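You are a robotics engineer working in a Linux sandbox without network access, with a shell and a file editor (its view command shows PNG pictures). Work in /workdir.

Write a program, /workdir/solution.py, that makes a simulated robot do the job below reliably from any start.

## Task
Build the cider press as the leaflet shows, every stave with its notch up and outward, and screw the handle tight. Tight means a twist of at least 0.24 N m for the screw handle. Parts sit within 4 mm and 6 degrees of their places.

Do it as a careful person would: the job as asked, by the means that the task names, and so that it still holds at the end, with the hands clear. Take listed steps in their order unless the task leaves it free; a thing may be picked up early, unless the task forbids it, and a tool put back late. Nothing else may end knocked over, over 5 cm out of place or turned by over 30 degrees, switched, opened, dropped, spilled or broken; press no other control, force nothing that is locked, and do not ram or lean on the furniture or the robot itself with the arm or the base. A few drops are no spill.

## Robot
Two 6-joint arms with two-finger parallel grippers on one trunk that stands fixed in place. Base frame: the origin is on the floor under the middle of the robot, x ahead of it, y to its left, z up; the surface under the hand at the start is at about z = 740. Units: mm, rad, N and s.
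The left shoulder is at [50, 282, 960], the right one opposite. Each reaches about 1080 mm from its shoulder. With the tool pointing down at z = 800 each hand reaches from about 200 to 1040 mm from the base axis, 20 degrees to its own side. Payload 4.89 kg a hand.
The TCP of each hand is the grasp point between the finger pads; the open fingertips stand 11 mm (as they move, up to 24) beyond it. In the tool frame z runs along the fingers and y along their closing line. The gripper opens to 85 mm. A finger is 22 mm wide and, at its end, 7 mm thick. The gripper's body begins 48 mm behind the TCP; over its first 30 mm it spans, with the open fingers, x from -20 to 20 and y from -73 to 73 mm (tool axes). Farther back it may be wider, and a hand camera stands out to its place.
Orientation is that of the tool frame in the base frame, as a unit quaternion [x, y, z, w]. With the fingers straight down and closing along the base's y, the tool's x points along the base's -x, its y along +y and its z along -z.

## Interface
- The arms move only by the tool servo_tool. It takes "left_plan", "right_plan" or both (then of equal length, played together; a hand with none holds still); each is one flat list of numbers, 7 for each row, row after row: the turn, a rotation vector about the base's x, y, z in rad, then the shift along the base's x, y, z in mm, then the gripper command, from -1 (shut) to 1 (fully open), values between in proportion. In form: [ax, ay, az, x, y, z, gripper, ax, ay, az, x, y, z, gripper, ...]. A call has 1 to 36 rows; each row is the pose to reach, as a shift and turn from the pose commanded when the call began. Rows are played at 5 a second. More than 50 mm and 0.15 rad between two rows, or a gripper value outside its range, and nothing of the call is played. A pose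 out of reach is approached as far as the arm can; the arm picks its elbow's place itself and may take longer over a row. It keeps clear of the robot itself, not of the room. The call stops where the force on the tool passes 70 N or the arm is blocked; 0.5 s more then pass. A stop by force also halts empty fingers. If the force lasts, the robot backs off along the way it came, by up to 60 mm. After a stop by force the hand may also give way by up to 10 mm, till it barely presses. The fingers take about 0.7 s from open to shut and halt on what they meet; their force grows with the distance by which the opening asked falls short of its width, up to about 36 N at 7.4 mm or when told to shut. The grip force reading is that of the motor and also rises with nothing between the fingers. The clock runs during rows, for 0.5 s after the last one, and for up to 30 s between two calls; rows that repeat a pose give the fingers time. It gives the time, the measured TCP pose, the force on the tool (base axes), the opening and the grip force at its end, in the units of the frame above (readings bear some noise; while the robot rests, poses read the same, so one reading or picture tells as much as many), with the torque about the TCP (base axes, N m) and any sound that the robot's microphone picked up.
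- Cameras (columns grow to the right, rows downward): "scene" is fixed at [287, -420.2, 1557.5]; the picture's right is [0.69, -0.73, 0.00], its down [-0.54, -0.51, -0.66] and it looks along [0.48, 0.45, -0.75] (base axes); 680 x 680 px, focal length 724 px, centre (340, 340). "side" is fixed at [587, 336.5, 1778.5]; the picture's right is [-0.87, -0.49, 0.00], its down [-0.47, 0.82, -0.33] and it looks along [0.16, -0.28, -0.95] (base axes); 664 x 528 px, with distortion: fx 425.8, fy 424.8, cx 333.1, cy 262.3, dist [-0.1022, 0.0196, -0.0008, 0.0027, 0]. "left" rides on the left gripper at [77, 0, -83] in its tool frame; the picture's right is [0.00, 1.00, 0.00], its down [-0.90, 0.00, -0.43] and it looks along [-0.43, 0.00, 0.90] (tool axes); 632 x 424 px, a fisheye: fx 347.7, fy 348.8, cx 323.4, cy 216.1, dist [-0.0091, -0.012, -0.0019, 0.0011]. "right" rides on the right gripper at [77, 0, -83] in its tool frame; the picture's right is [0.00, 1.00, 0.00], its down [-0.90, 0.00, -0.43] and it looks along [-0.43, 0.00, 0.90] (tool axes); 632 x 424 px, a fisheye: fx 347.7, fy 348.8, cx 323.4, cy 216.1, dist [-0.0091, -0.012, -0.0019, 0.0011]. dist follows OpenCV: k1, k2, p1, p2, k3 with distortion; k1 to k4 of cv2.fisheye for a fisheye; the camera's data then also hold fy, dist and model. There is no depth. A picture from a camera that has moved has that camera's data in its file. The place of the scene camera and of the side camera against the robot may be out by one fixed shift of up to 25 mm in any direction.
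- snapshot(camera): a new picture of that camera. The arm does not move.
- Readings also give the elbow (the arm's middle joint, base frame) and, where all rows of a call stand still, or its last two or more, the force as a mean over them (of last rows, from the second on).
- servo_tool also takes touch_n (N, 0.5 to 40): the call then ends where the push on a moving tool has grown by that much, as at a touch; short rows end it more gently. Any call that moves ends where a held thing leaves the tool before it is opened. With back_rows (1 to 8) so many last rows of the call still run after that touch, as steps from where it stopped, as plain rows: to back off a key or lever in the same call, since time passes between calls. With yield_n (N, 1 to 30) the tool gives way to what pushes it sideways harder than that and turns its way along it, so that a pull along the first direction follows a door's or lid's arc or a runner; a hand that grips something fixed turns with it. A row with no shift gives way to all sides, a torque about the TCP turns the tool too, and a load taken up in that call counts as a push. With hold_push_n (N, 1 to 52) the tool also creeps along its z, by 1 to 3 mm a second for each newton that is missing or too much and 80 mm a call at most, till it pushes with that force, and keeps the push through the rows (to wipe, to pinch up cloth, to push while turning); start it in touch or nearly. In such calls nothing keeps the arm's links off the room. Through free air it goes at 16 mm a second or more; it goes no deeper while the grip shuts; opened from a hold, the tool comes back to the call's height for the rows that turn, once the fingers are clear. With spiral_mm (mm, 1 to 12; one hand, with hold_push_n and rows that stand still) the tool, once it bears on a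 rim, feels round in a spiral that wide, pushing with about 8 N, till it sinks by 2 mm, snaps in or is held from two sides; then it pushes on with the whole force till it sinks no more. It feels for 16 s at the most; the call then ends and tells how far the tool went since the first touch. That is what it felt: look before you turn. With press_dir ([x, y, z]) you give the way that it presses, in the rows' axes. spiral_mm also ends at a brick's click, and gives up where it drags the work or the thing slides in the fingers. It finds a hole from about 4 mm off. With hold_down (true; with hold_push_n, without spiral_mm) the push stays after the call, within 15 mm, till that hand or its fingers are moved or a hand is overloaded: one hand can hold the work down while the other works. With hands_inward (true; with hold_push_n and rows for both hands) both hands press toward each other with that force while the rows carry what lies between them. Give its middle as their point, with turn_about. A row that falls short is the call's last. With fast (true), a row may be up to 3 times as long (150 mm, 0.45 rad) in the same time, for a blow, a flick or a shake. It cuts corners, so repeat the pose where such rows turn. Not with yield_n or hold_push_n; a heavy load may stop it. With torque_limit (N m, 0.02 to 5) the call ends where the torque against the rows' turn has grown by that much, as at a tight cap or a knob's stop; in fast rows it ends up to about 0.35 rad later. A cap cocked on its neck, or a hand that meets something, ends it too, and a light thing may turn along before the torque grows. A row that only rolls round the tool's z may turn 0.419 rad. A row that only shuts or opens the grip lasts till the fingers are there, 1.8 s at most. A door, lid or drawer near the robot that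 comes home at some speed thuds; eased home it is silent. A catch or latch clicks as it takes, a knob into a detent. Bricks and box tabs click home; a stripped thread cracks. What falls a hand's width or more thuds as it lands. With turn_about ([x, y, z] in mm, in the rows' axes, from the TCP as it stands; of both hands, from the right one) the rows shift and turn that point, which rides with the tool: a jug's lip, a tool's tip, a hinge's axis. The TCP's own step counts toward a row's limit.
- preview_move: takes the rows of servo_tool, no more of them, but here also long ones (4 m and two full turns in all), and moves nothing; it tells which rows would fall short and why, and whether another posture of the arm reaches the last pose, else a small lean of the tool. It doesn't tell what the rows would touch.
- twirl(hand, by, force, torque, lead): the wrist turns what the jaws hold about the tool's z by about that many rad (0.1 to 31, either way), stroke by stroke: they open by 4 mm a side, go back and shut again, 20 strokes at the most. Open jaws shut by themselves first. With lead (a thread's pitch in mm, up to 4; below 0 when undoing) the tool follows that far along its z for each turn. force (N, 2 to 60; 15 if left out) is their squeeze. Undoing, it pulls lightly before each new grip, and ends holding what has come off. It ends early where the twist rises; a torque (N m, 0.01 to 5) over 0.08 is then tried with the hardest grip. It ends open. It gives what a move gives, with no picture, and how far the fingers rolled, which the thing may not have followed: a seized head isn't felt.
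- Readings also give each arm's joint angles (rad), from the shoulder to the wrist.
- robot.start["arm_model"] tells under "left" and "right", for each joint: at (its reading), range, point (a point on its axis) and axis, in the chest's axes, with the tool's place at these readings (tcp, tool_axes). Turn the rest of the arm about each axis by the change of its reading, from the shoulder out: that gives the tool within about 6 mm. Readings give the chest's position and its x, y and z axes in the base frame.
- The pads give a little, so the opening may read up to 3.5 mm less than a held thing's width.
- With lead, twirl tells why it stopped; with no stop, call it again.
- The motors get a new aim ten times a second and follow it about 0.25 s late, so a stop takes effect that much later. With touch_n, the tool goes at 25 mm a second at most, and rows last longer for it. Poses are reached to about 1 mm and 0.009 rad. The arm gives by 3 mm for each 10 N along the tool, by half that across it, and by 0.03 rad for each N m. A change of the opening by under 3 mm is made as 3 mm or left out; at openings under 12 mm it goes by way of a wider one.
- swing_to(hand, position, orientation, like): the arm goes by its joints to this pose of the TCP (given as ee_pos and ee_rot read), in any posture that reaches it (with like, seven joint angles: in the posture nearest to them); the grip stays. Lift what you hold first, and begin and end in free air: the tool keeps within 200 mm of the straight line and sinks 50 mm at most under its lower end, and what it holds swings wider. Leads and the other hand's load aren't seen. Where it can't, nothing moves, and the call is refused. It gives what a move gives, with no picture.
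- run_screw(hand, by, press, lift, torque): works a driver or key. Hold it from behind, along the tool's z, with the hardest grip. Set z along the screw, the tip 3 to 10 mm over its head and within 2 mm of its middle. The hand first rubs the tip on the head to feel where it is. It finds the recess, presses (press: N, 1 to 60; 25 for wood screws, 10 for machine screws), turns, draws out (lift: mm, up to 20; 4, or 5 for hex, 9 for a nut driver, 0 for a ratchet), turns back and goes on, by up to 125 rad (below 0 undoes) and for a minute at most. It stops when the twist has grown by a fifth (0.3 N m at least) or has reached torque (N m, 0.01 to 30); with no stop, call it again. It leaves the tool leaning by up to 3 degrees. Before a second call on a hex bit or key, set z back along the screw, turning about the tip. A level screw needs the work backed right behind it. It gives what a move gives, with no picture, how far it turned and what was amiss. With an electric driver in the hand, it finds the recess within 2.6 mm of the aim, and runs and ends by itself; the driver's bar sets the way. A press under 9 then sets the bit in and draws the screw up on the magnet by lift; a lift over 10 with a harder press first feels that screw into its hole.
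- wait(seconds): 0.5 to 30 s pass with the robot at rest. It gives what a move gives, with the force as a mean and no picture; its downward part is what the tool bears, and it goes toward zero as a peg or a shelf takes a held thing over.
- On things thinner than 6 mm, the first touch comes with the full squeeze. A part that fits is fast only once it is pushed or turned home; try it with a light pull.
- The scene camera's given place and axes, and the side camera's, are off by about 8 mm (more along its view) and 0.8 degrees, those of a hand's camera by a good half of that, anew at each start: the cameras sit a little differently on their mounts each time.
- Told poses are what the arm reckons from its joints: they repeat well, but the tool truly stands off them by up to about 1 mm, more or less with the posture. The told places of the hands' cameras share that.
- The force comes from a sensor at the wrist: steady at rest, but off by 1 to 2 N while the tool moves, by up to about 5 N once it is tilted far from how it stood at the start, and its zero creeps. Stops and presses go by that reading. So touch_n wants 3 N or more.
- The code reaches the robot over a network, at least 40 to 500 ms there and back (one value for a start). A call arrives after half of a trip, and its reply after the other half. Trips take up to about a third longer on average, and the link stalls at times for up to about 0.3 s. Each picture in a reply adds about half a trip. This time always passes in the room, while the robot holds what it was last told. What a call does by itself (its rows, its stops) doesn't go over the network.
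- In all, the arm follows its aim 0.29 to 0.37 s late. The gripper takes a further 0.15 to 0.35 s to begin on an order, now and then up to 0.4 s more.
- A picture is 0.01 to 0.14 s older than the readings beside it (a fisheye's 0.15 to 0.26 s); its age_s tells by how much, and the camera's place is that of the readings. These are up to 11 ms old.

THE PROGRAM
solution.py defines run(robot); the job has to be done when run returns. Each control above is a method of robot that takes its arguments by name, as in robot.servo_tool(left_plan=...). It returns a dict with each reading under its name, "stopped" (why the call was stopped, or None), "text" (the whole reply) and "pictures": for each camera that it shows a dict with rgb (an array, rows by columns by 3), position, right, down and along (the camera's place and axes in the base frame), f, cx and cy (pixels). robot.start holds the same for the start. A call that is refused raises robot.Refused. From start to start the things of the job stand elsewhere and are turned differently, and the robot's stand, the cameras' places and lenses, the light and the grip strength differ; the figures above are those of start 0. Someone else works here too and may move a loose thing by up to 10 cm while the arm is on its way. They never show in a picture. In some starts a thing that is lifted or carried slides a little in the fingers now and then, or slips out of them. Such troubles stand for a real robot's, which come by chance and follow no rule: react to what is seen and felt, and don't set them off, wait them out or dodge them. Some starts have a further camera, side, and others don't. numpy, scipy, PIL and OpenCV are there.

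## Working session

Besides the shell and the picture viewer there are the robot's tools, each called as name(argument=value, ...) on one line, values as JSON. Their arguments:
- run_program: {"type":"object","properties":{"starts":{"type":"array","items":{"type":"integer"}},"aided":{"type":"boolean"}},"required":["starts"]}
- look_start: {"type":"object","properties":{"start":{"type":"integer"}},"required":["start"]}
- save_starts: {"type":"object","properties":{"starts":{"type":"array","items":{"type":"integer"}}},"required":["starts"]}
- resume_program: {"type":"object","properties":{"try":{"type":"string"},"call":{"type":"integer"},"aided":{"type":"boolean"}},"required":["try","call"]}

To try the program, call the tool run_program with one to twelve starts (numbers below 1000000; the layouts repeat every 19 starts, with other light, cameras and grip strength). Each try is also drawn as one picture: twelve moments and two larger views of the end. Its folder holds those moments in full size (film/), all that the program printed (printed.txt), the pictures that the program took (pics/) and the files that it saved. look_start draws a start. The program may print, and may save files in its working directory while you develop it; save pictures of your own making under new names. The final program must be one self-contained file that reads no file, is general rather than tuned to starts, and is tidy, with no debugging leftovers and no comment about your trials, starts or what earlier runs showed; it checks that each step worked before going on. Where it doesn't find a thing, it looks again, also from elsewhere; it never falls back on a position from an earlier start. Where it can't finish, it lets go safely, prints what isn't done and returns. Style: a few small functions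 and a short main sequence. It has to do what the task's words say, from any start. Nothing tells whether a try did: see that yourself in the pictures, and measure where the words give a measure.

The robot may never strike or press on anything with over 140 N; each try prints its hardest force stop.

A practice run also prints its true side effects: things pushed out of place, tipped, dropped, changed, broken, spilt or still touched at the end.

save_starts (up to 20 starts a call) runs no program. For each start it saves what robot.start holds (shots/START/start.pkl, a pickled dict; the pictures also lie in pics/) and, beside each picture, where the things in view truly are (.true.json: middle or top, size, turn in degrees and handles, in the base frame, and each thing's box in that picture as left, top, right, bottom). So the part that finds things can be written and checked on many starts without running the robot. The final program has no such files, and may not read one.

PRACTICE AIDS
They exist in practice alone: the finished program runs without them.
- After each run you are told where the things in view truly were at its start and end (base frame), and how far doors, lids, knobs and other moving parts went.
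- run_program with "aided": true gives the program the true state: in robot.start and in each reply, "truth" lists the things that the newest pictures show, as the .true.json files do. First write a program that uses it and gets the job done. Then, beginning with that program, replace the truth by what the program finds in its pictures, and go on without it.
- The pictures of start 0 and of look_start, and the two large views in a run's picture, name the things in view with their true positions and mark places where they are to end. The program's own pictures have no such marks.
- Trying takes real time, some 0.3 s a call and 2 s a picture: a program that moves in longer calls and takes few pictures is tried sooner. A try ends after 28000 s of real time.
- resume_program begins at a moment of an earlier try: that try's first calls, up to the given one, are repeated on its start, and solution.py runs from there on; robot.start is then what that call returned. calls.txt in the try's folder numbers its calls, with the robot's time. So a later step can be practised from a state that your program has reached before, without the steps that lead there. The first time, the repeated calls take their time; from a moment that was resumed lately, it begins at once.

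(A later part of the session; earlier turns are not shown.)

```bash
cd /workdir; cat src/d_arm.py src/e_bench.py
```

```text
# ---------------------------------------------------------------- arms

REST = (450, 470, 1070)     # where the left hand waits; the right one opposite

# stretch: how much farther the elbow could go; swivel: about the upright at the shoulder; roll: of the last joint;
# knuckle: points along the axis at the forearm's end
Posture = namedtuple("Posture", "stretch swivel roll knuckle")


class Arm:
    """One arm with its gripper and camera."""

    ROLL_LIMIT = 2.98

    def __init__(self, robot, hand):
        self.robot, self.hand, self.side = robot, hand, 1 if hand == "left" else -1
        self.base = np.add(robot.start["chest position"], robot.start["arm_model"][hand]["point"][0])
        self.offset = np.eye(4)         # the shift that makes both arms agree at the pan
        self.opening = 85.0             # as last asked
        picture = self.read(robot.start)["pictures"][hand]
        axes = Rotation.from_matrix(np.c_[picture["right"], picture["down"], picture["along"]])
        self.mount = inv(self.told) @ frame(picture["position"], axes.as_rotvec())

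    def read(self, reply):
        self.told = frame(reply[self.hand + "_ee_pos"], Rotation.from_quat(reply[self.hand + "_ee_rot"]).as_rotvec())
        self.width = reply[self.hand + "_width"]
        self.force = np.array(reply[self.hand + "_contact_force"])
        self.torque = np.array(reply[self.hand + "_wrist_torque"])
        return reply

    @property
    def pose(self):
        return self.offset @ self.told

    def posture(self, pose):
        """How the arm stands at a tool pose."""
        wrist = pose[:3, 3] - 242 * pose[:3, 2] - self.base
        swivel = np.arctan2(wrist[1], wrist[0]) + self.side * np.arcsin(min(1, 134 / norm(wrist[:2])))
        across = np.array([-np.sin(swivel), np.cos(swivel), 0])
        link = np.cross(pose[:3, 2], across)
        link /= norm(link)
        span = norm(wrist - wrist @ across * across - 100 * link)
        roll = np.arctan2(link @ -pose[:3, 1], link @ -pose[:3, 0])
        knuckle = self.base + wrist - 100 * link + np.outer(np.arange(-20, 141, 40), self.side * across)
        return Posture(min(817 - span, span - 145, norm(wrist[:2]) - 255), swivel, roll, knuckle)

    def slack(self, pose):
        """The least room to the arm's limits, the trunk and the resting arm; below zero a pose is out of reach."""
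        posture, hand = self.posture(pose), carry(pose, np.array([(0, 0, 0), (0, 0, -242)]))[:, :2]
        other = np.linspace((50, 282), REST[:2], 4) * (1, -self.side)
        apart = norm(hand[:, None] - other, axis=2).min()
        return min(posture.stretch - 8, 400 * (self.ROLL_LIMIT - abs(posture.roll)), *hand[:, 0] - 165, apart - 210)

    def in_reach(self, pose, margin=10):
        """The pose, shifted toward the shoulder or away from it as far as needed."""
        out = (pose[:3, 3] - 242 * pose[:3, 2] - self.base)[:2]
        way = out / norm(out) * np.sign(450 - norm(out))
        shifted = (flat(*way * by) @ pose for by in range(0, 300, 3))
        return next((near for near in shifted if self.posture(near).stretch > margin), pose)

    def path(self, start, goal, step):
        """Poses along a straight line, rolling the way that the wrist allows."""
        first, last = self.posture(start), self.posture(goal)
        yaw = last.swivel - first.swivel + last.roll - first.roll
        rest = turn_of(flat(yaw=-yaw) @ goal @ inv(start))
        shift = goal[:3, 3] - start[:3, 3]
        count = int(max(norm(shift) / step, (abs(yaw) + norm(rest)) / 0.13)) + 1
        shares = [0.3, *np.arange(count) + 1, count + 0.7, count + 1] if count > 3 and step > 10 else np.arange(count) + 1
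        poses = []
        for share in np.array(shares) / shares[-1]:
            poses.append(flat(yaw=share * yaw) @ frame(turn=share * rest) @ start)
            poses[-1][:3, 3] = start[:3, 3] + share * shift
        return [self.in_reach(pose) for pose in poses]

    def play(self, poses, **options):
        """Runs through tool poses; gives why the arm stopped short, or None."""
        while poses:
            turns = [turn_of(pose @ inv(self.pose)) for pose in poses[:36]]
            count = next((i for i, turn in enumerate(turns) if norm(turn) > 2.9), len(turns))
            rows = [[*turn, *pose[:3, 3] - self.pose[:3, 3], self.opening / 42.5 - 1] for turn, pose in zip(turns[:count], poses)]
            reply = self.read(self.robot.servo_tool(**{self.hand + "_plan": np.ravel(rows).tolist()}, **options))
            if reply["stopped"]:
                return reply["stopped"]
            if "out of reach" in reply["text"] and norm(poses[count - 1][:3, 3] - self.pose[:3, 3]) > 3:
                return "out of reach"
            poses = poses[count:]
        return None

    def push(self, goal, step, force):
        """Goes straight to a goal, but stops at a touch."""
        return self.play(self.path(self.pose, goal, step), touch_n=force)

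    def move(self, *goals, step=35):
        """Goes through free air."""
        legs = zip((self.pose, *goals), goals)
        stopped = self.play([pose for start, goal in legs for pose in self.path(start, goal, step)])
        if stopped:
            raise Failed(f"the {self.hand} arm was stopped: {stopped}")

    def travel(self, goal, height=CLEAR_Z):
        """Goes up, across with the TCP at a height or above, and down."""
        self.move(*[self.in_reach(raised(pose, height - pose[2, 3])) for pose in (self.pose, goal) if pose[2, 3] < height], goal)

    def grip(self, opening):
        self.opening = opening
        self.play([self.pose] * 3)

    def holding(self):
        self.read(self.robot.wait(seconds=0.5))
        return self.opening == 0 and self.width > 3

    def look(self):
        self.read(self.robot.wait(seconds=0.5))
        return View(self.robot.snapshot(camera=self.hand)["pictures"][self.hand], self)


# ---------------------------------------------------------------- finding things

SURVEY = ((450, 200, -25), (580, 300, -15), (720, 230, -8))             # the camera's x and y, the tool's lean
AROUND = ((0, 0, -8), (75, 150, 18), (0, 190, 22), (-75, 150, 18))     # heading, distance, lean
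OVER_PAN = ((-100, 0, 0), (0, 90, 25), (0, -20, -20), (100, 0, 0))
WHOLE_TABLE = ((600, 0), (400, 620))
SLOTS = [flat(0, 38 * k - 95, 10) for k in range(6)]
LOOSE = {"hoop": HOOP, "plate": PLATE, "block": BLOCK, "handle": HANDLE, "washer": WASHER}
STANDING = (2, 2, .7, 1e-4, 1e-4, .02)      # how far a thing on the table may be off its pose


def camera_at(eye, heading, lean):
    """The tool pose that puts the hand's camera at a place."""
    return flat(*eye, heading) @ frame(turn=(0, pi - lean, 0)) @ flat(-77, 0, 83)


def calibrate(arm, views, pose):
    """Finds how the camera sits on the arm from several views of the pan. Gives the pan's pose, or None."""
    singles = [refine(PAN, next(candidates(PAN, [view], pose[:3, 3], (25, 25), 1.5)), [view], (3, 3, 6, .01, .01, .02))[0]
               for view in views]
    yaw = np.angle(sum(np.exp(12j * yaw_of(single)) for single in singles)) / 12
    pose, spread = flat(*pose[:3, 3], yaw), np.array([3, 3, 6, .01, .01, .01, 10, 10, 1.5, 1e-4, 1e-4, .02])
    marks = np.array([(70, 0, 40), (0, 70, 40), (-70, 0, 40), (0, -70, 40)])
    seen = [view.pixels(carry(turned_like(pose, flat(*single[:3, 3], yaw_of(single)), PAN.period), marks))
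            for view, single in zip(views, singles)]

    def relative(x, view):
        return inv(view.pose @ nudge(x[:6])) @ pose @ nudge(x[6:])

    def misses(x):
        return np.r_[x, np.ravel([view.lens(carry(relative(x * spread, view), marks)) for view in views]) - np.ravel(seen)]

    rough = least_squares(misses, np.zeros(12), loss="soft_l1").x * spread
    fine, share, _ = align(PAN, views, lambda x, view: relative(rough + x, view), spread, [], (3, 2, 2, 1.5))
    log('calibrated', arm.hand, share, pose @ nudge((rough + fine)[6:]), arm.mount @ nudge(rough + fine)) #D
    if share < 0.7:
        return None
    arm.mount = arm.mount @ nudge(rough + fine)
    return pose @ nudge((rough + fine)[6:])


class Bench:
    """The two arms and what they know of the things on the table."""

    def __init__(self, robot):
        self.arms = [Arm(robot, "left"), Arm(robot, "right")]
        self.pan = Thing("pan", PAN)
        self.things = []
        self.table = None               # an outline that lies within the table top
        self.shifts = itertools.cycle((0, 40, -40, 70))     # each survey looks from other places

    def solids(self, *but):
        return [solid for thing in self.things if thing not in but and not thing.lost for solid in thing.solids()]

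    def walls(self, *but):
        """All that the arms have to keep clear of."""
        dish = Shape().drum(101, (0, 42)).lump((-7, 7), (-126, 0), (0, 32))
        return Shape().add(dish, self.pan.pose).solids + self.solids(*but)

    def loose(self, name):
        return [thing for thing in self.things if thing.name == name and thing.on is not self.pan]

    def free_spots(self, part):
        """The roomiest places on the table, no farther off than the racks, behind which the leaflet stands."""
        far = min(rack.pose[0, 3] for rack in self.loose("rack"))
        grid = np.mgrid[200:far:15, -600:600:15, TABLE_Z + 5:TABLE_Z + 6].reshape(3, -1).T
        inside = [cv2.pointPolygonTest(self.table, (x, y), True) for x, y, _ in grid]
        room, spots = np.minimum(distances(grid, self.walls(part)), np.add(inside, 20)), []
        while not spots or room.max() > 50 and len(spots) < 12:
            spots.append(grid[room.argmax(), :2])
            room[norm(grid[:, :2] - spots[-1], axis=1) < 60] = -np.inf
        return spots

    def park(self, arm):
        rest = tool_at(np.multiply(REST, (1, arm.side, 1)), 0, 0, 85)
        if norm(arm.pose[:3, 3] - rest[:3, 3]) > 10:
            arm.travel(rest, 1050)

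    def use(self, arm):
        """Gets the other arm out of the way."""
        self.park(self.arms[arm is self.arms[0]])

    def survey(self):
        """Pictures of the whole table."""
        views, shift = [], next(self.shifts)
        for arm in self.arms:
            self.use(arm)
            for x, y, lean in SURVEY:
                arm.travel(arm.in_reach(camera_at((x + shift, (y + shift) * arm.side, 1230), 0, lean * DEG)), 1050)
                views.append(arm.look())
        return views

    def look_around(self, place):
        """Pictures of a place from several sides."""
        arm, views = self.arms[int(place[1] < 0)], []
        self.use(arm)
        for turn, distance, lean in AROUND:
            heading = np.arctan2(*(place - arm.base[:2])[::-1]) + turn * DEG
            eye = carry(flat(*place, TABLE_Z + 350, heading), np.array([-distance, 0, 0]))
            with contextlib.suppress(Failed):
                arm.travel(arm.in_reach(camera_at(eye, heading, lean * DEG), 40))
            if arm.opening < 85:
                arm.grip(85)
            views.append(arm.look())
        return views

    def find(self, thing, views, place, reach, guesses=(), needed=0.5):
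        """Takes the best pose for a thing, with all that is on it, within reach of a place. Tells whether it is sure."""
        riders = [rider for rider in self.things if rider.on is thing]
        shape, others = Shape(2 * pi if riders else thing.shape.period), self.solids(thing, *riders)
        for part in (thing, *riders):
            shape.add(part.shape, flat() if part is thing else part.local)
        if thing.name == "stave":
            known = [stave.pose for stave in self.things if stave.name == "stave" and stave is not thing]
            poses, spread = stave_candidates(views, known, others, place, reach), (2, 2, 2, .03, .03, .05)
        elif thing.lost and thing.name in LOOSE:
            poses, spread = fallen_candidates(thing.shape, views, others, place, reach), (2, 2, 2, .03, .03, .03)
        else:
            poses, spread = level_candidates(shape, views, others, place, reach), (4, 4, 1, 1e-4, 1e-4, .05)
        fits = [refine(shape, pose, views, spread, others, pose @ frame(shape.middle)) for pose in (*poses, *guesses)]
        best = max(fits, key=merit)
        log('find', thing.name, *best, np.array(sorted(merit(f) for f in fits)[::-1][:4])) #D
        thing.on, thing.local, thing.lost = None, best[0], merit(best) < needed
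        [note(view, self, thing) for view in views] #D
        return not thing.lost

    def search(self, thing, *guesses):
        """Looks for a lost thing round its last place, then over the whole table."""
        for again, needed in enumerate((0.55, 0.52, 0.48, 0.44)):
            if again:
                self.find(thing, self.survey(), *WHOLE_TABLE, needed=1)
            place = thing.pose[:2, 3]
            views = self.look_around(place)
            if self.find(thing, views, place, (170, 170), guesses, needed):
                return self.orient_pan(views) if thing is self.pan else None
        raise Hopeless(f"the {thing.name} is not to be found")

    def orient_pan(self, views):
        """The pan looks the same from socket to socket, but for its spout."""
        turned = [self.pan.pose @ flat(yaw=k * pi / 6) for k in range(12)]
        self.pan.pose = max(turned, key=lambda pose: merit(refine(SPOUT, pose, views, [1e-4] * 6, windows=(2,))))
        log('spout', np.array([merit(refine(SPOUT, pose, views, [1e-4] * 6, windows=(2,))) for pose in turned])) #D

    def find_pan(self):
        """Finds the pan, and calibrates both arms on it. Gives the pictures of the table, or None."""
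        views = self.survey()
        pose = next(candidates(PAN, views, (600, 0, TABLE_Z), (400, 400), 3))
        for arm in self.arms[::-1]:
            self.use(arm)
            heading, close = np.arctan2(*(pose[:3, 3] - arm.base)[1::-1]), []
            for turn, back, lean in OVER_PAN:
                tips = carry(flat(*pose[:3, 3], heading), np.array([-back, 0, 235]))
                arm.travel(arm.in_reach(tool_at(tips, heading + turn * DEG, lean * DEG, 85)), 980)
                close.append(arm.look())
            seen = calibrate(arm, close, pose)
            if seen is None:
                return None
            if arm is self.arms[1]:
                pose = flat(*seen[:2, 3], TABLE_Z, yaw_of(seen))
            arm.offset = frame(pose[:3, 3] - seen[:3, 3]) @ arm.offset
        self.pan.pose = pose
        self.orient_pan(close)
        return views

    def set_up(self):
        """Finds all things."""
        views = self.find_pan() or self.find_pan() or self.find_pan()
        if not views:
            raise Hopeless("the pan is not to be found")
        racks = [Thing("rack", RACK), Thing("rack", RACK)]
        groups = [[rack] + [Thing("stave", STAVE, slot, rack) for slot in SLOTS] for rack in racks]
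        self.things.append(self.pan)
        for group in groups + [[Thing(name, shape)] for name, shape in LOOSE.items()]:
            self.things += group
            if not self.find(group[0], views, *WHOLE_TABLE):
                self.search(group[0])
        edges = np.vstack([carry(thing.pose, thing.shape.edges[:, :3]) for thing in self.things])
        self.table = cv2.convexHull(edges[:, :2].astype(np.float32))
        for arm in self.arms:
            arm.wood = stave_tint([view for view in views if view.arm is arm], [s.pose for s in self.loose("stave")])

    def check(self, thing, view, spread=STANDING):
        """Fits a thing to a picture, unless it is hidden there; fails if it is gone."""
        pivot = frame(thing.pose[:3, 3])
        pose, share, count = refine(thing.shape, thing.pose, [view], spread, self.solids(thing), pivot, (5, 3, 2, 2))
        log('  see', thing.name, view.n, inv(thing.pose) @ pose, share, count) #D
        if count >= 30 and share >= 0.45:
            thing.pose = pose
        note(view, self, thing) #D
        if count >= 30 and share < 0.45:
            thing.lost = True
            raise Failed(f"the {thing.name} is not where it was")

    def check_held(self, part, view):
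        """Fits a held part to a picture: it may have slid down, or turned between the pads. Tells whether it is seen."""
        pads, others = part.on.pose @ flat(z=15), self.solids(part)
        slid = best_of(part.shape, [view], [raised(part.pose, -z) for z in np.arange(-2, 14, 0.5)], others)
        fits = [refine(part.shape, slid, [view], (.7, .7, 2, .015, .015, .01), others, frame(pads[:3, 3]))]
        for angle in np.arange(-20, 21, 5) * DEG:
            steps = itertools.product(np.arange(-9, 10, 1.5), np.arange(-6, 13, 1.5), angle + np.arange(-2, 3) * DEG)
            poses = pads @ [frame((x, 0, z), (0, a, 0)) for x, z, a in steps] @ inv(pads) @ part.pose
            pose = best_of(part.shape, [view], poses, others)
            fits.append(refine(part.shape, pose, [view], (1.5, 1, 1.5, .01, .03, .01), others, pads, (3, 2, 2)))
        pose, share, count = max(fits, key=lambda fit: merit(fit) + 0.08 * (fit is fits[0]))
        log('  held', part.name, view.n, inv(frame(pads[:3, 3])) @ pose @ inv(part.pose) @ frame(pads[:3, 3]), share, count, 'TURNED %.2f' % fits[0][1] if pose is not fits[0][0] else '', 'SLID' if part.pose[2, 3] - pose[2, 3] > 3.5 else '', 'alt %.2f' % max(f[1] for f in fits[1:])) #D
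        if share > 0.4:
            part.pose = pose
        note(view, self, part) #D
        return share > 0.4
```

```bash
cd /workdir; cat src/f_job.py
```

```text
# ---------------------------------------------------------------- choosing arms and grips

# tool: its pose on the part; width: between the pads; hover: the height of the last look before gripping;
# final: whether the part can go to its seat so; detour: what speaks against only moving it on the table so
Grip = namedtuple("Grip", "tool width opening hover final detour", defaults=(True, 100))
Way = namedtuple("Way", "score arm grip start goal")


def grip_at(tips, heading, lean, width, hover, room=20):
    return Grip(tool_at(tips, heading * DEG, lean * DEG, width), width, width + room, hover)


def turning_grip(rest, tips, heading, lean, width, detour):
    """A grip on a part as it lies in one of its rests, for putting it down another way."""
    grip = grip_at(tips, heading, lean, width, 30, 14 if width < 25 else 20)
    return grip._replace(tool=inv(rest) @ grip.tool, final=False, detour=detour)


def fallen_stave_grips():
    """Grips across a lying stave: slanted ones for standing it up, and others for only laying it elsewhere."""
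    slanted = [(x, 180, -45, 130) for x in (-25, -8)]
    others = [(x, heading, lean, 230) for x in (-28, 0, 28) for heading in (0, 180) for lean in (-25, 0, 25)]
    return [turning_grip(rest, (x, 0, 2 + 11 * np.sin(abs(lean) * DEG)), heading, lean, width, detour)
            for rest, width in zip(STAVE.rests[1:], (24, 13, 24, 13)) for x, heading, lean, detour in slanted + others]


GRIPS = {
    "plate": [grip_at((5.8, 0, 80), 0, 35, 30, 40),
              turning_grip(PLATE.rests[0], (7.7, 0, 38), 0, 55.4, 30, 130),
              *[turning_grip(PLATE.rests[0], (7.7, 0, 36), 0, lean, 30, 230) for lean in (80, 100)]],
    "stave": [grip_at((-2.5, side * (0.28 * lean - 2.8), 97.5), side * 90, lean, 8, 30, 14)
              for side in (1, -1) for lean in (20, 30)] + fallen_stave_grips(),
    "hoop": [grip_at((80.5, 0, 9), heading, 0, 33, 35) for heading in (90, -90)],
    "block": [*[grip_at((0, 0, 10), 0, lean, 44, 40) for lean in (0, 25)],
              turning_grip(BLOCK.rests[2], (2, 0, 65), 0, 45, 44, 130),
              turning_grip(BLOCK.rests[2], (0, 0, 70), 0, 0, 44, 230),
              *[turning_grip(BLOCK.rests[1], (20 * side, 0, 24), 90 - 90 * side, -45, 28, 260) for side in (1, -1)],
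              *[turning_grip(BLOCK.rests[1], (0, 0, 22), heading, 0, 28, 360) for heading in (0, 180)]],
    "washer": [grip_at((0, 0, 2), 0, 0, 40, 25), grip_at((4, 0, 5.8), 0, 20, 40, 25)],
    "handle": [*[grip_at((0.15 * lean, 0, 20), 0, lean, 32, 30) for lean in (0, 20)],
               *[grip_at((0, 0.15 * lean, 20), 90, lean, 32, 30) for lean in (0, 20)],
               turning_grip(HANDLE.rests[1], (0, -4.5, 16), -90, -45, 32, 130),
               *[turning_grip(HANDLE.rests[1], (0, 0, 5), heading, 0, 34, 230) for heading in (0, 180)],
               turning_grip(HANDLE.rests[2], (0, 0, 29.3), 90, 45, 32, 260),
               turning_grip(HANDLE.rests[2], (0, 0, 14), 0, 0, 32, 360)],
}


@functools.lru_cache
def hand_points(opening):
    """Points on the fingers, the gripper's body, its camera and the wrist."""
    gap, tip = opening / 2, finger_length(opening)
    profile = [(11, gap, tip), (11, gap + 7, tip), (11, gap + 13, tip - 8), (11, gap + 13, tip - 22),
               (11, gap + 13, tip - 35), (20, gap + 17, tip - 44), (20, gap + 34, tip - 44),
               (20, min(75, gap + 47), -45), (20, min(75, gap + 60), -60), (20, 0, -48)]
    points = [(i * x, j * y, z) for x, y, z in profile for i in (1, 0, -1) for j in (1, -1)]
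    points += [(x, y, z) for x, z in ((40, -62), (60, -62), (80, -71), (100, -80)) for y in (-25, 0, 25)]
    points += [(55 * np.cos(a), 55 * np.sin(a), z) for a in np.arange(12) * pi / 6 for z in range(-280, -90, 30)]
    return np.array(points)


def ease(arm, tool, rise, opening, walls):
    """How well a tool pose suits an arm, there and somewhat higher: 60 at best, far below zero if not at all."""
    points = carry(tool, hand_points(round(opening)))
    if tool[2, 2] > -0.5 or points[:, 2].min() < TABLE_Z - 3:
        return -1000
    posture, slack = arm.posture(tool), min(arm.slack(tool), arm.slack(raised(tool, rise)))
    gap = min(*distances(points, walls), *distances(posture.knuckle, walls) - 55) if walls else 15
    lean = 60 * (1 + tool[2, 2]) + 500 * max(0, -tool[0, 2] - 0.5)
    return min(60, slack, 10 * slack) - 3 * abs(posture.roll) - lean + min(0, 3 * gap - 45, 60 * gap - 45)


def easiest(arm, part, pose, grip, rise, walls=None):
    """Of the poses in which a part looks the same, the one that suits a grip best, after its score."""
    poses = [pose @ flat(yaw=yaw) for yaw in np.arange(0, 6.2, part.shape.period or pi / 12)]
    return max(((ease(arm, p @ grip.tool, rise, grip.opening, walls), p) for p in poses), key=lambda pair: pair[0])


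def best_ways(bench, part, pose, seats):
    """For each seat, the best way to get a part on from a pose. A way without a goal ends on the table."""
    walls, options = bench.walls(part), [[] for _ in seats]
    for arm, grip in itertools.product(bench.arms, GRIPS[part.name]):
        take, start = easiest(arm, part, pose, grip, 60, walls)
        liking = np.clip(0.1 * arm.side * pose[1, 3], -20, 5) + 8 * (grip.final and grip.tool[1, 3] > 1)
        liking -= 25 * max(0, part.tries[arm, id(grip)] - 1)
        for seat, ways in zip(seats, options):
            ways.append(Way(take + liking - grip.detour, arm, grip, start, None))
            if grip.final:
                put, goal = easiest(arm, part, seat.pose, grip, seat.clear)
                ways.append(Way(min(take, put) + liking, arm, grip, start, goal))
    return [max(ways, key=lambda way: way.score) for ways in options]


def plan(bench, parts, seats):
    """Chooses the part and the way for the first seat, so that the later seats can be served too."""
    parts = [part for part in parts if part.on is None] or parts
    table = [best_ways(bench, part, part.pose, seats[:len(parts)]) for part in parts]
    rows, columns = linear_sum_assignment([[np.exp(min(-way.score / 30, 20)) for way in ways] for ways in table])
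    i = rows[columns == 0][0]
    log('==', parts[i].name, 12 - len(seats), table[i][0].arm.hand, table[i][0].score, 'direct' if table[i][0].goal is not None else 'DETOUR', table[i][0].start, table[i][0].grip.tool) #D
    if table[i][0].score < -700:
        parts[i].lost = True
        raise Failed(f"the {parts[i].name} lies where it can't be gripped")
    return parts[i], table[i][0]


def best_spot(bench, arm, part, seat):
    """Where and how to put a held part on the table, so that it is best taken on toward its seat."""
    walls, options = bench.walls(part), []
    for (x, y), yaw, rest in itertools.product(bench.free_spots(part), np.arange(12) * pi / 6, part.shape.rests):
        pose = flat(x, y, TABLE_Z, yaw) @ rest
        here = ease(arm, pose @ inv(part.local), 60, arm.width + 10, walls)
        gap = distances(carry(pose, part.shape.edges[::5, :3]), walls).min()
        options.append((min(here, 10 * here) + 30 * min(0, gap - 20) - 100 * (rest is not part.shape.rests[0]), pose))
    options = sorted(options, key=lambda option: -option[0])[:60]
    score, pose = max(((here + best_ways(bench, part, pose, [seat])[0].score, pose) for here, pose in options), key=lambda option: option[0])
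    log('spot', score, pose, pose @ inv(part.local)) #D
    return pose


# ---------------------------------------------------------------- handling the parts

AIMS = [(0, 0), (0, 0), (0, 1.2), (0, -1.2), (1.2, 0), (-1.2, 0), (0, 2.4), (0, -2.4)]


class Seat(Thing):
    """A place for a part, with the heights above it at which the part enters, is clear of all and is let go.

    From aside by some distance, the camera sees past the held part.
    """

    def __init__(self, on, local, entry, clear, release=0, aside=0):
        super().__init__("seat", None, local, on)
        self.entry, self.clear, self.release, self.aside = entry, clear, release, aside

    def has(self, part):
        """Whether a part sits here."""
        off = inv(self.pose) @ turned_like(self.pose, part.pose, part.shape.period)
        log('sits', part.name, off) if norm(off[:3, 3]) < 30 else None #D
        return norm(carry(off, part.shape.middle) - part.shape.middle) < 3.3 and norm(turn_of(off)) < 5 * DEG


def pick(bench, arm, part, grip):
    """Takes a part and lifts it."""
    def sight():
        view = arm.look()
        if part.on:
            bench.check(part.on, view)
        bench.check(part, view, (1, 1, 1, 1e-4, 1e-4, .005) if part.on else STANDING)
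        return part.pose @ grip.tool

    bench.use(arm)
    arm.opening = grip.opening
    arm.travel(arm.in_reach(raised(part.pose @ grip.tool, grip.hover + 40) @ flat(z=-40)))
    arm.move(raised(sight(), grip.hover))
    goal = sight()
    if arm.push(goal, 5, 6):
        arm.push(goal, 3, 6)
    log('down', inv(goal) @ arm.pose, arm.force) #D
    if norm(goal[:3, 3] - arm.pose[:3, 3]) < 2.5:
        arm.grip(0)
    log('shut', arm.width, arm.force) #D
    if abs(arm.width - grip.width) > 3:
        arm.grip(grip.opening)
        part.lost = True
        raise Failed(f"the fingers missed the {part.name}")
    part.on, part.local = arm, frame((inv(arm.pose) @ goal)[:3, 3] * [1, 0, 1]) @ inv(grip.tool)
    inject(arm, part, grip) #D
    arm.move(raised(arm.pose, 35), step=8)
    log('lifted', arm.width, arm.force) #D


def bring(bench, arm, part, seat):
    """Carries a held part near its seat. Gives a picture of both."""
    tool = raised(seat.pose, seat.clear) @ inv(part.local)
    back = np.array([*tool[:2, 0] / norm(tool[:2, 0]), 0])
    hanging = max(pose[2, 3] - part.shape.lowest(pose @ part.local) for pose in (arm.pose, tool))
    arm.travel(arm.in_reach(frame(seat.aside * back) @ tool), TABLE_Z + 215 + hanging)
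    return arm.look()


def lower(arm, part, seat, height, step):
    """Pushes a held part down toward a height over its seat, for as long as it goes on. Gives what is left."""
    before, left = np.inf, part.pose[2, 3] - seat.pose[2, 3] - height
    while before - left > 1 and left > 1.5:
        stopped = arm.push(raised(arm.pose, -left), step, 7)
        before, left = left, part.pose[2, 3] - seat.pose[2, 3] - height
        log('lower', stopped, left + height, arm.force, arm.torque) #D
        if arm.width < 3:
            raise Failed(f"the {part.name} slipped out of the fingers")
    return left


def insert(bench, arm, part, seat):
    """Lines a held part up and lowers it to its seat; where it meets a rim, tries again close by."""
    for aim in AIMS:
        view = bring(bench, arm, part, seat)
        if arm.width < 3 or not bench.check_held(part, view):
            raise Failed(f"the {part.name} is not seen in the hand")
        bench.check(seat.on, view)
        arm.move(raised(seat.pose, seat.clear) @ inv(part.local), step=20)
        if lower(arm, part, seat, seat.entry + 4, 5) < 2:
            if not seat.aside:
                bench.check(seat.on, arm.look())
            for _ in range(3):
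                off = (seat.pose @ flat(*aim) - part.pose)[:2, 3]
                if norm(off) > 0.5:
                    arm.move(flat(*off) @ arm.pose)
            log('over', aim, inv(seat.pose) @ part.pose, arm.force) #D
            if lower(arm, part, seat, max(seat.entry - 6, 0), 1.5) < 2 and lower(arm, part, seat, seat.release - 3, 3) < 13:
                return
        log('MISS') #D
        arm.move(raised(arm.pose, seat.pose[2, 3] + seat.clear - part.pose[2, 3]), step=10)
    raise Failed(f"the {part.name} does not go in")


def release(bench, arm, part, seat):
    """Lets go of a part, backs off and looks how it sits."""
    part.on, part.local = None, seat.pose
    arm.grip(arm.width + 10)
    arm.move(arm.pose @ flat(z=-45), step=10)
    view = arm.look()
    if seat.on:
        bench.check(seat.on, view)
    bench.check(part, view, (1, 1, 1, .02, .02, .02) if seat.on else STANDING)


def set_down(bench, arm, part, seat):
    """Puts a held part on the table."""
    spot = Seat(None, best_spot(bench, arm, part, seat), 0, 50)
    bench.check_held(part, bring(bench, arm, part, spot))
    arm.move(raised(spot.pose, spot.clear) @ inv(part.local), step=20)
    lower(arm, part, spot, 15, 5)
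    stopped = arm.push(raised(arm.pose, -25), 1.5, 4)
    log('set down', stopped, inv(spot.pose) @ part.pose, arm.force) #D
    release(bench, arm, part, spot)
    part.lost = part.name == "stave" and spot.pose[2, 2] > 0.9      # a look from all sides shows where its notch is


def free_hands(bench, seat):
    """Puts down what the hands still hold, and counts as lost what has slipped out."""
    for part in bench.things:
        if part.on in bench.arms and part.on.holding():
            set_down(bench, part.on, part, seat)
        elif part.on in bench.arms:
            part.put_on(None)
            part.lost = True


def install(bench, name, seats):
    """Puts a part on the first of the seats. After a mishap it finds what is lost and starts over."""
    seat = seats[0]
    for _ in range(12):
        try:
            free_hands(bench, seat)
            for thing in bench.things:
                if thing.lost:
                    bench.search(thing, *[seat.pose] * (thing.name == name))
            for part in bench.loose(name):
                if seat.has(part):
                    return part.put_on(bench.pan)
            part, way = plan(bench, bench.loose(name), seats)
            part.pose = way.start
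            part.tries[way.arm, id(way.grip)] += 1
            pick(bench, way.arm, part, way.grip)
            if way.goal is not None:
                seat.pose = way.goal
                insert(bench, way.arm, part, seat)
                release(bench, way.arm, part, seat)
        except Failed as trouble:
            print(trouble)
            log('TROUBLE', trouble) #D
    raise Hopeless(f"the {name} does not get into place")


# ---------------------------------------------------------------- tightening

THREAD_TOP, THREAD_END = 193, 182       # the handle's heights on the pan
TIGHT = 0.38                            # N m, well over the 0.24 asked for


def twist(arm):
    """The steady twist on the wrist about the upright."""
    return np.mean([arm.read(arm.robot.wait(seconds=0.5))[arm.hand + "_wrist_torque"][2] for _ in range(3)])


def sight_handle(bench, arm, handle):
    """Finds how far the handle has turned and sunk on the spindle."""
    arm.move(raised(arm.pose, bench.pan.pose[2, 3] + handle.local[2, 3] + 85 - arm.pose[2, 3]), step=10)
    view = arm.look()
    poses = [flat(z=z, yaw=yaw) for z in np.arange(THREAD_END - 2, THREAD_TOP + 2) for yaw in np.arange(0, pi, 0.02)]
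    handle.pose = best_of(HANDLE, [view], bench.pan.pose @ poses, bench.solids(handle))
    log('handle', handle.local) #D
    bench.check(handle, view, (.5, .5, 1, .01, .01, .03))


def reach_round(arm, handle, height, heading):
    """Brings the open fingers down beside the handle's hub."""
    tool = easiest(arm, handle, handle.pose, grip_at((0, 0, height), heading, 0, 32, 0), 0)[1] @ tool_at((0, 0, height), heading * DEG, 0, 32)
    arm.opening = 48
    arm.move(arm.in_reach(raised(tool, 42 - height)))
    arm.push(tool, 3, 6)
    log('round', inv(tool) @ arm.pose, arm.force) #D
    return norm(tool[:3, 3] - arm.pose[:3, 3]) < 3


def turn_tight(arm):
    """Turns by small steps, with the fingers against the handle's bar, till the wrist feels enough twist."""
    rest = twist(arm)
    arm.grip(0)
    for _ in range(30):
        arm.play([arm.pose @ flat(yaw=0.015), arm.pose @ flat(yaw=0.03)])
        felt = twist(arm) - rest
        log('twist', felt) #D
        if felt > TIGHT:
            break
    arm.grip(48)
    return felt > TIGHT


def tighten(bench):
    """Spins the handle down the thread by its hub, then turns it tight by its bar."""
    handle = next(thing for thing in bench.things if thing.name == "handle")
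    arm = min(bench.arms, key=lambda arm: norm(arm.pose[:2, 3] - handle.pose[:2, 3]))
    for _ in range(8):
        if reach_round(arm, handle, 22, 0):
            stopped = any(arm.read(arm.robot.twirl(hand=arm.hand, by=20, force=20, torque=0.3, lead=1.75))["stopped"] for _ in range(3))
            log('twirl', stopped, arm.pose) #D
        sight_handle(bench, arm, handle)
        if handle.local[2, 3] < THREAD_END + 3 and reach_round(arm, handle, 8, -30) and turn_tight(arm):
            return sight_handle(bench, arm, handle)
        sight_handle(bench, arm, handle)
    raise Hopeless("the handle does not get tight")


# ---------------------------------------------------------------- the job

def run(robot):
    bench = Bench(robot)
    pan = bench.pan
    sockets = [Seat(pan, flat(yaw=k * pi / 6) @ flat(60.5, 0, 24), 16, 125) for k in range(12)]
    steps = [("plate", [Seat(pan, flat(z=40), 160, 175, aside=120)]),
             *[("stave", sockets[k:]) for k in range(12)],
             ("hoop", [Seat(pan, flat(z=116), 20, 100, release=11)]),
             ("block", [Seat(pan, flat(z=144), 56, 70, aside=60)]),
             ("washer", [Seat(pan, flat(z=172), 28, 45, aside=40)]),
             ("handle", [Seat(pan, flat(z=THREAD_TOP), 7, 24, aside=40)])]
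    try:
        bench.set_up()
        while steps:
            install(bench, *steps[0])
            steps.pop(0)
        tighten(bench)
        print("The press is built and its handle is tight.")
    except (Failed, Hopeless, robot.Refused) as trouble:
        print(f"Not done, as {trouble}:", *[name + "," for name, _ in steps], "tightening.")
    with contextlib.suppress(Failed):
        free_hands(bench, steps[0][1][0] if steps else None)
    for arm in bench.arms:
        with contextlib.suppress(Failed):
            bench.park(arm)
```

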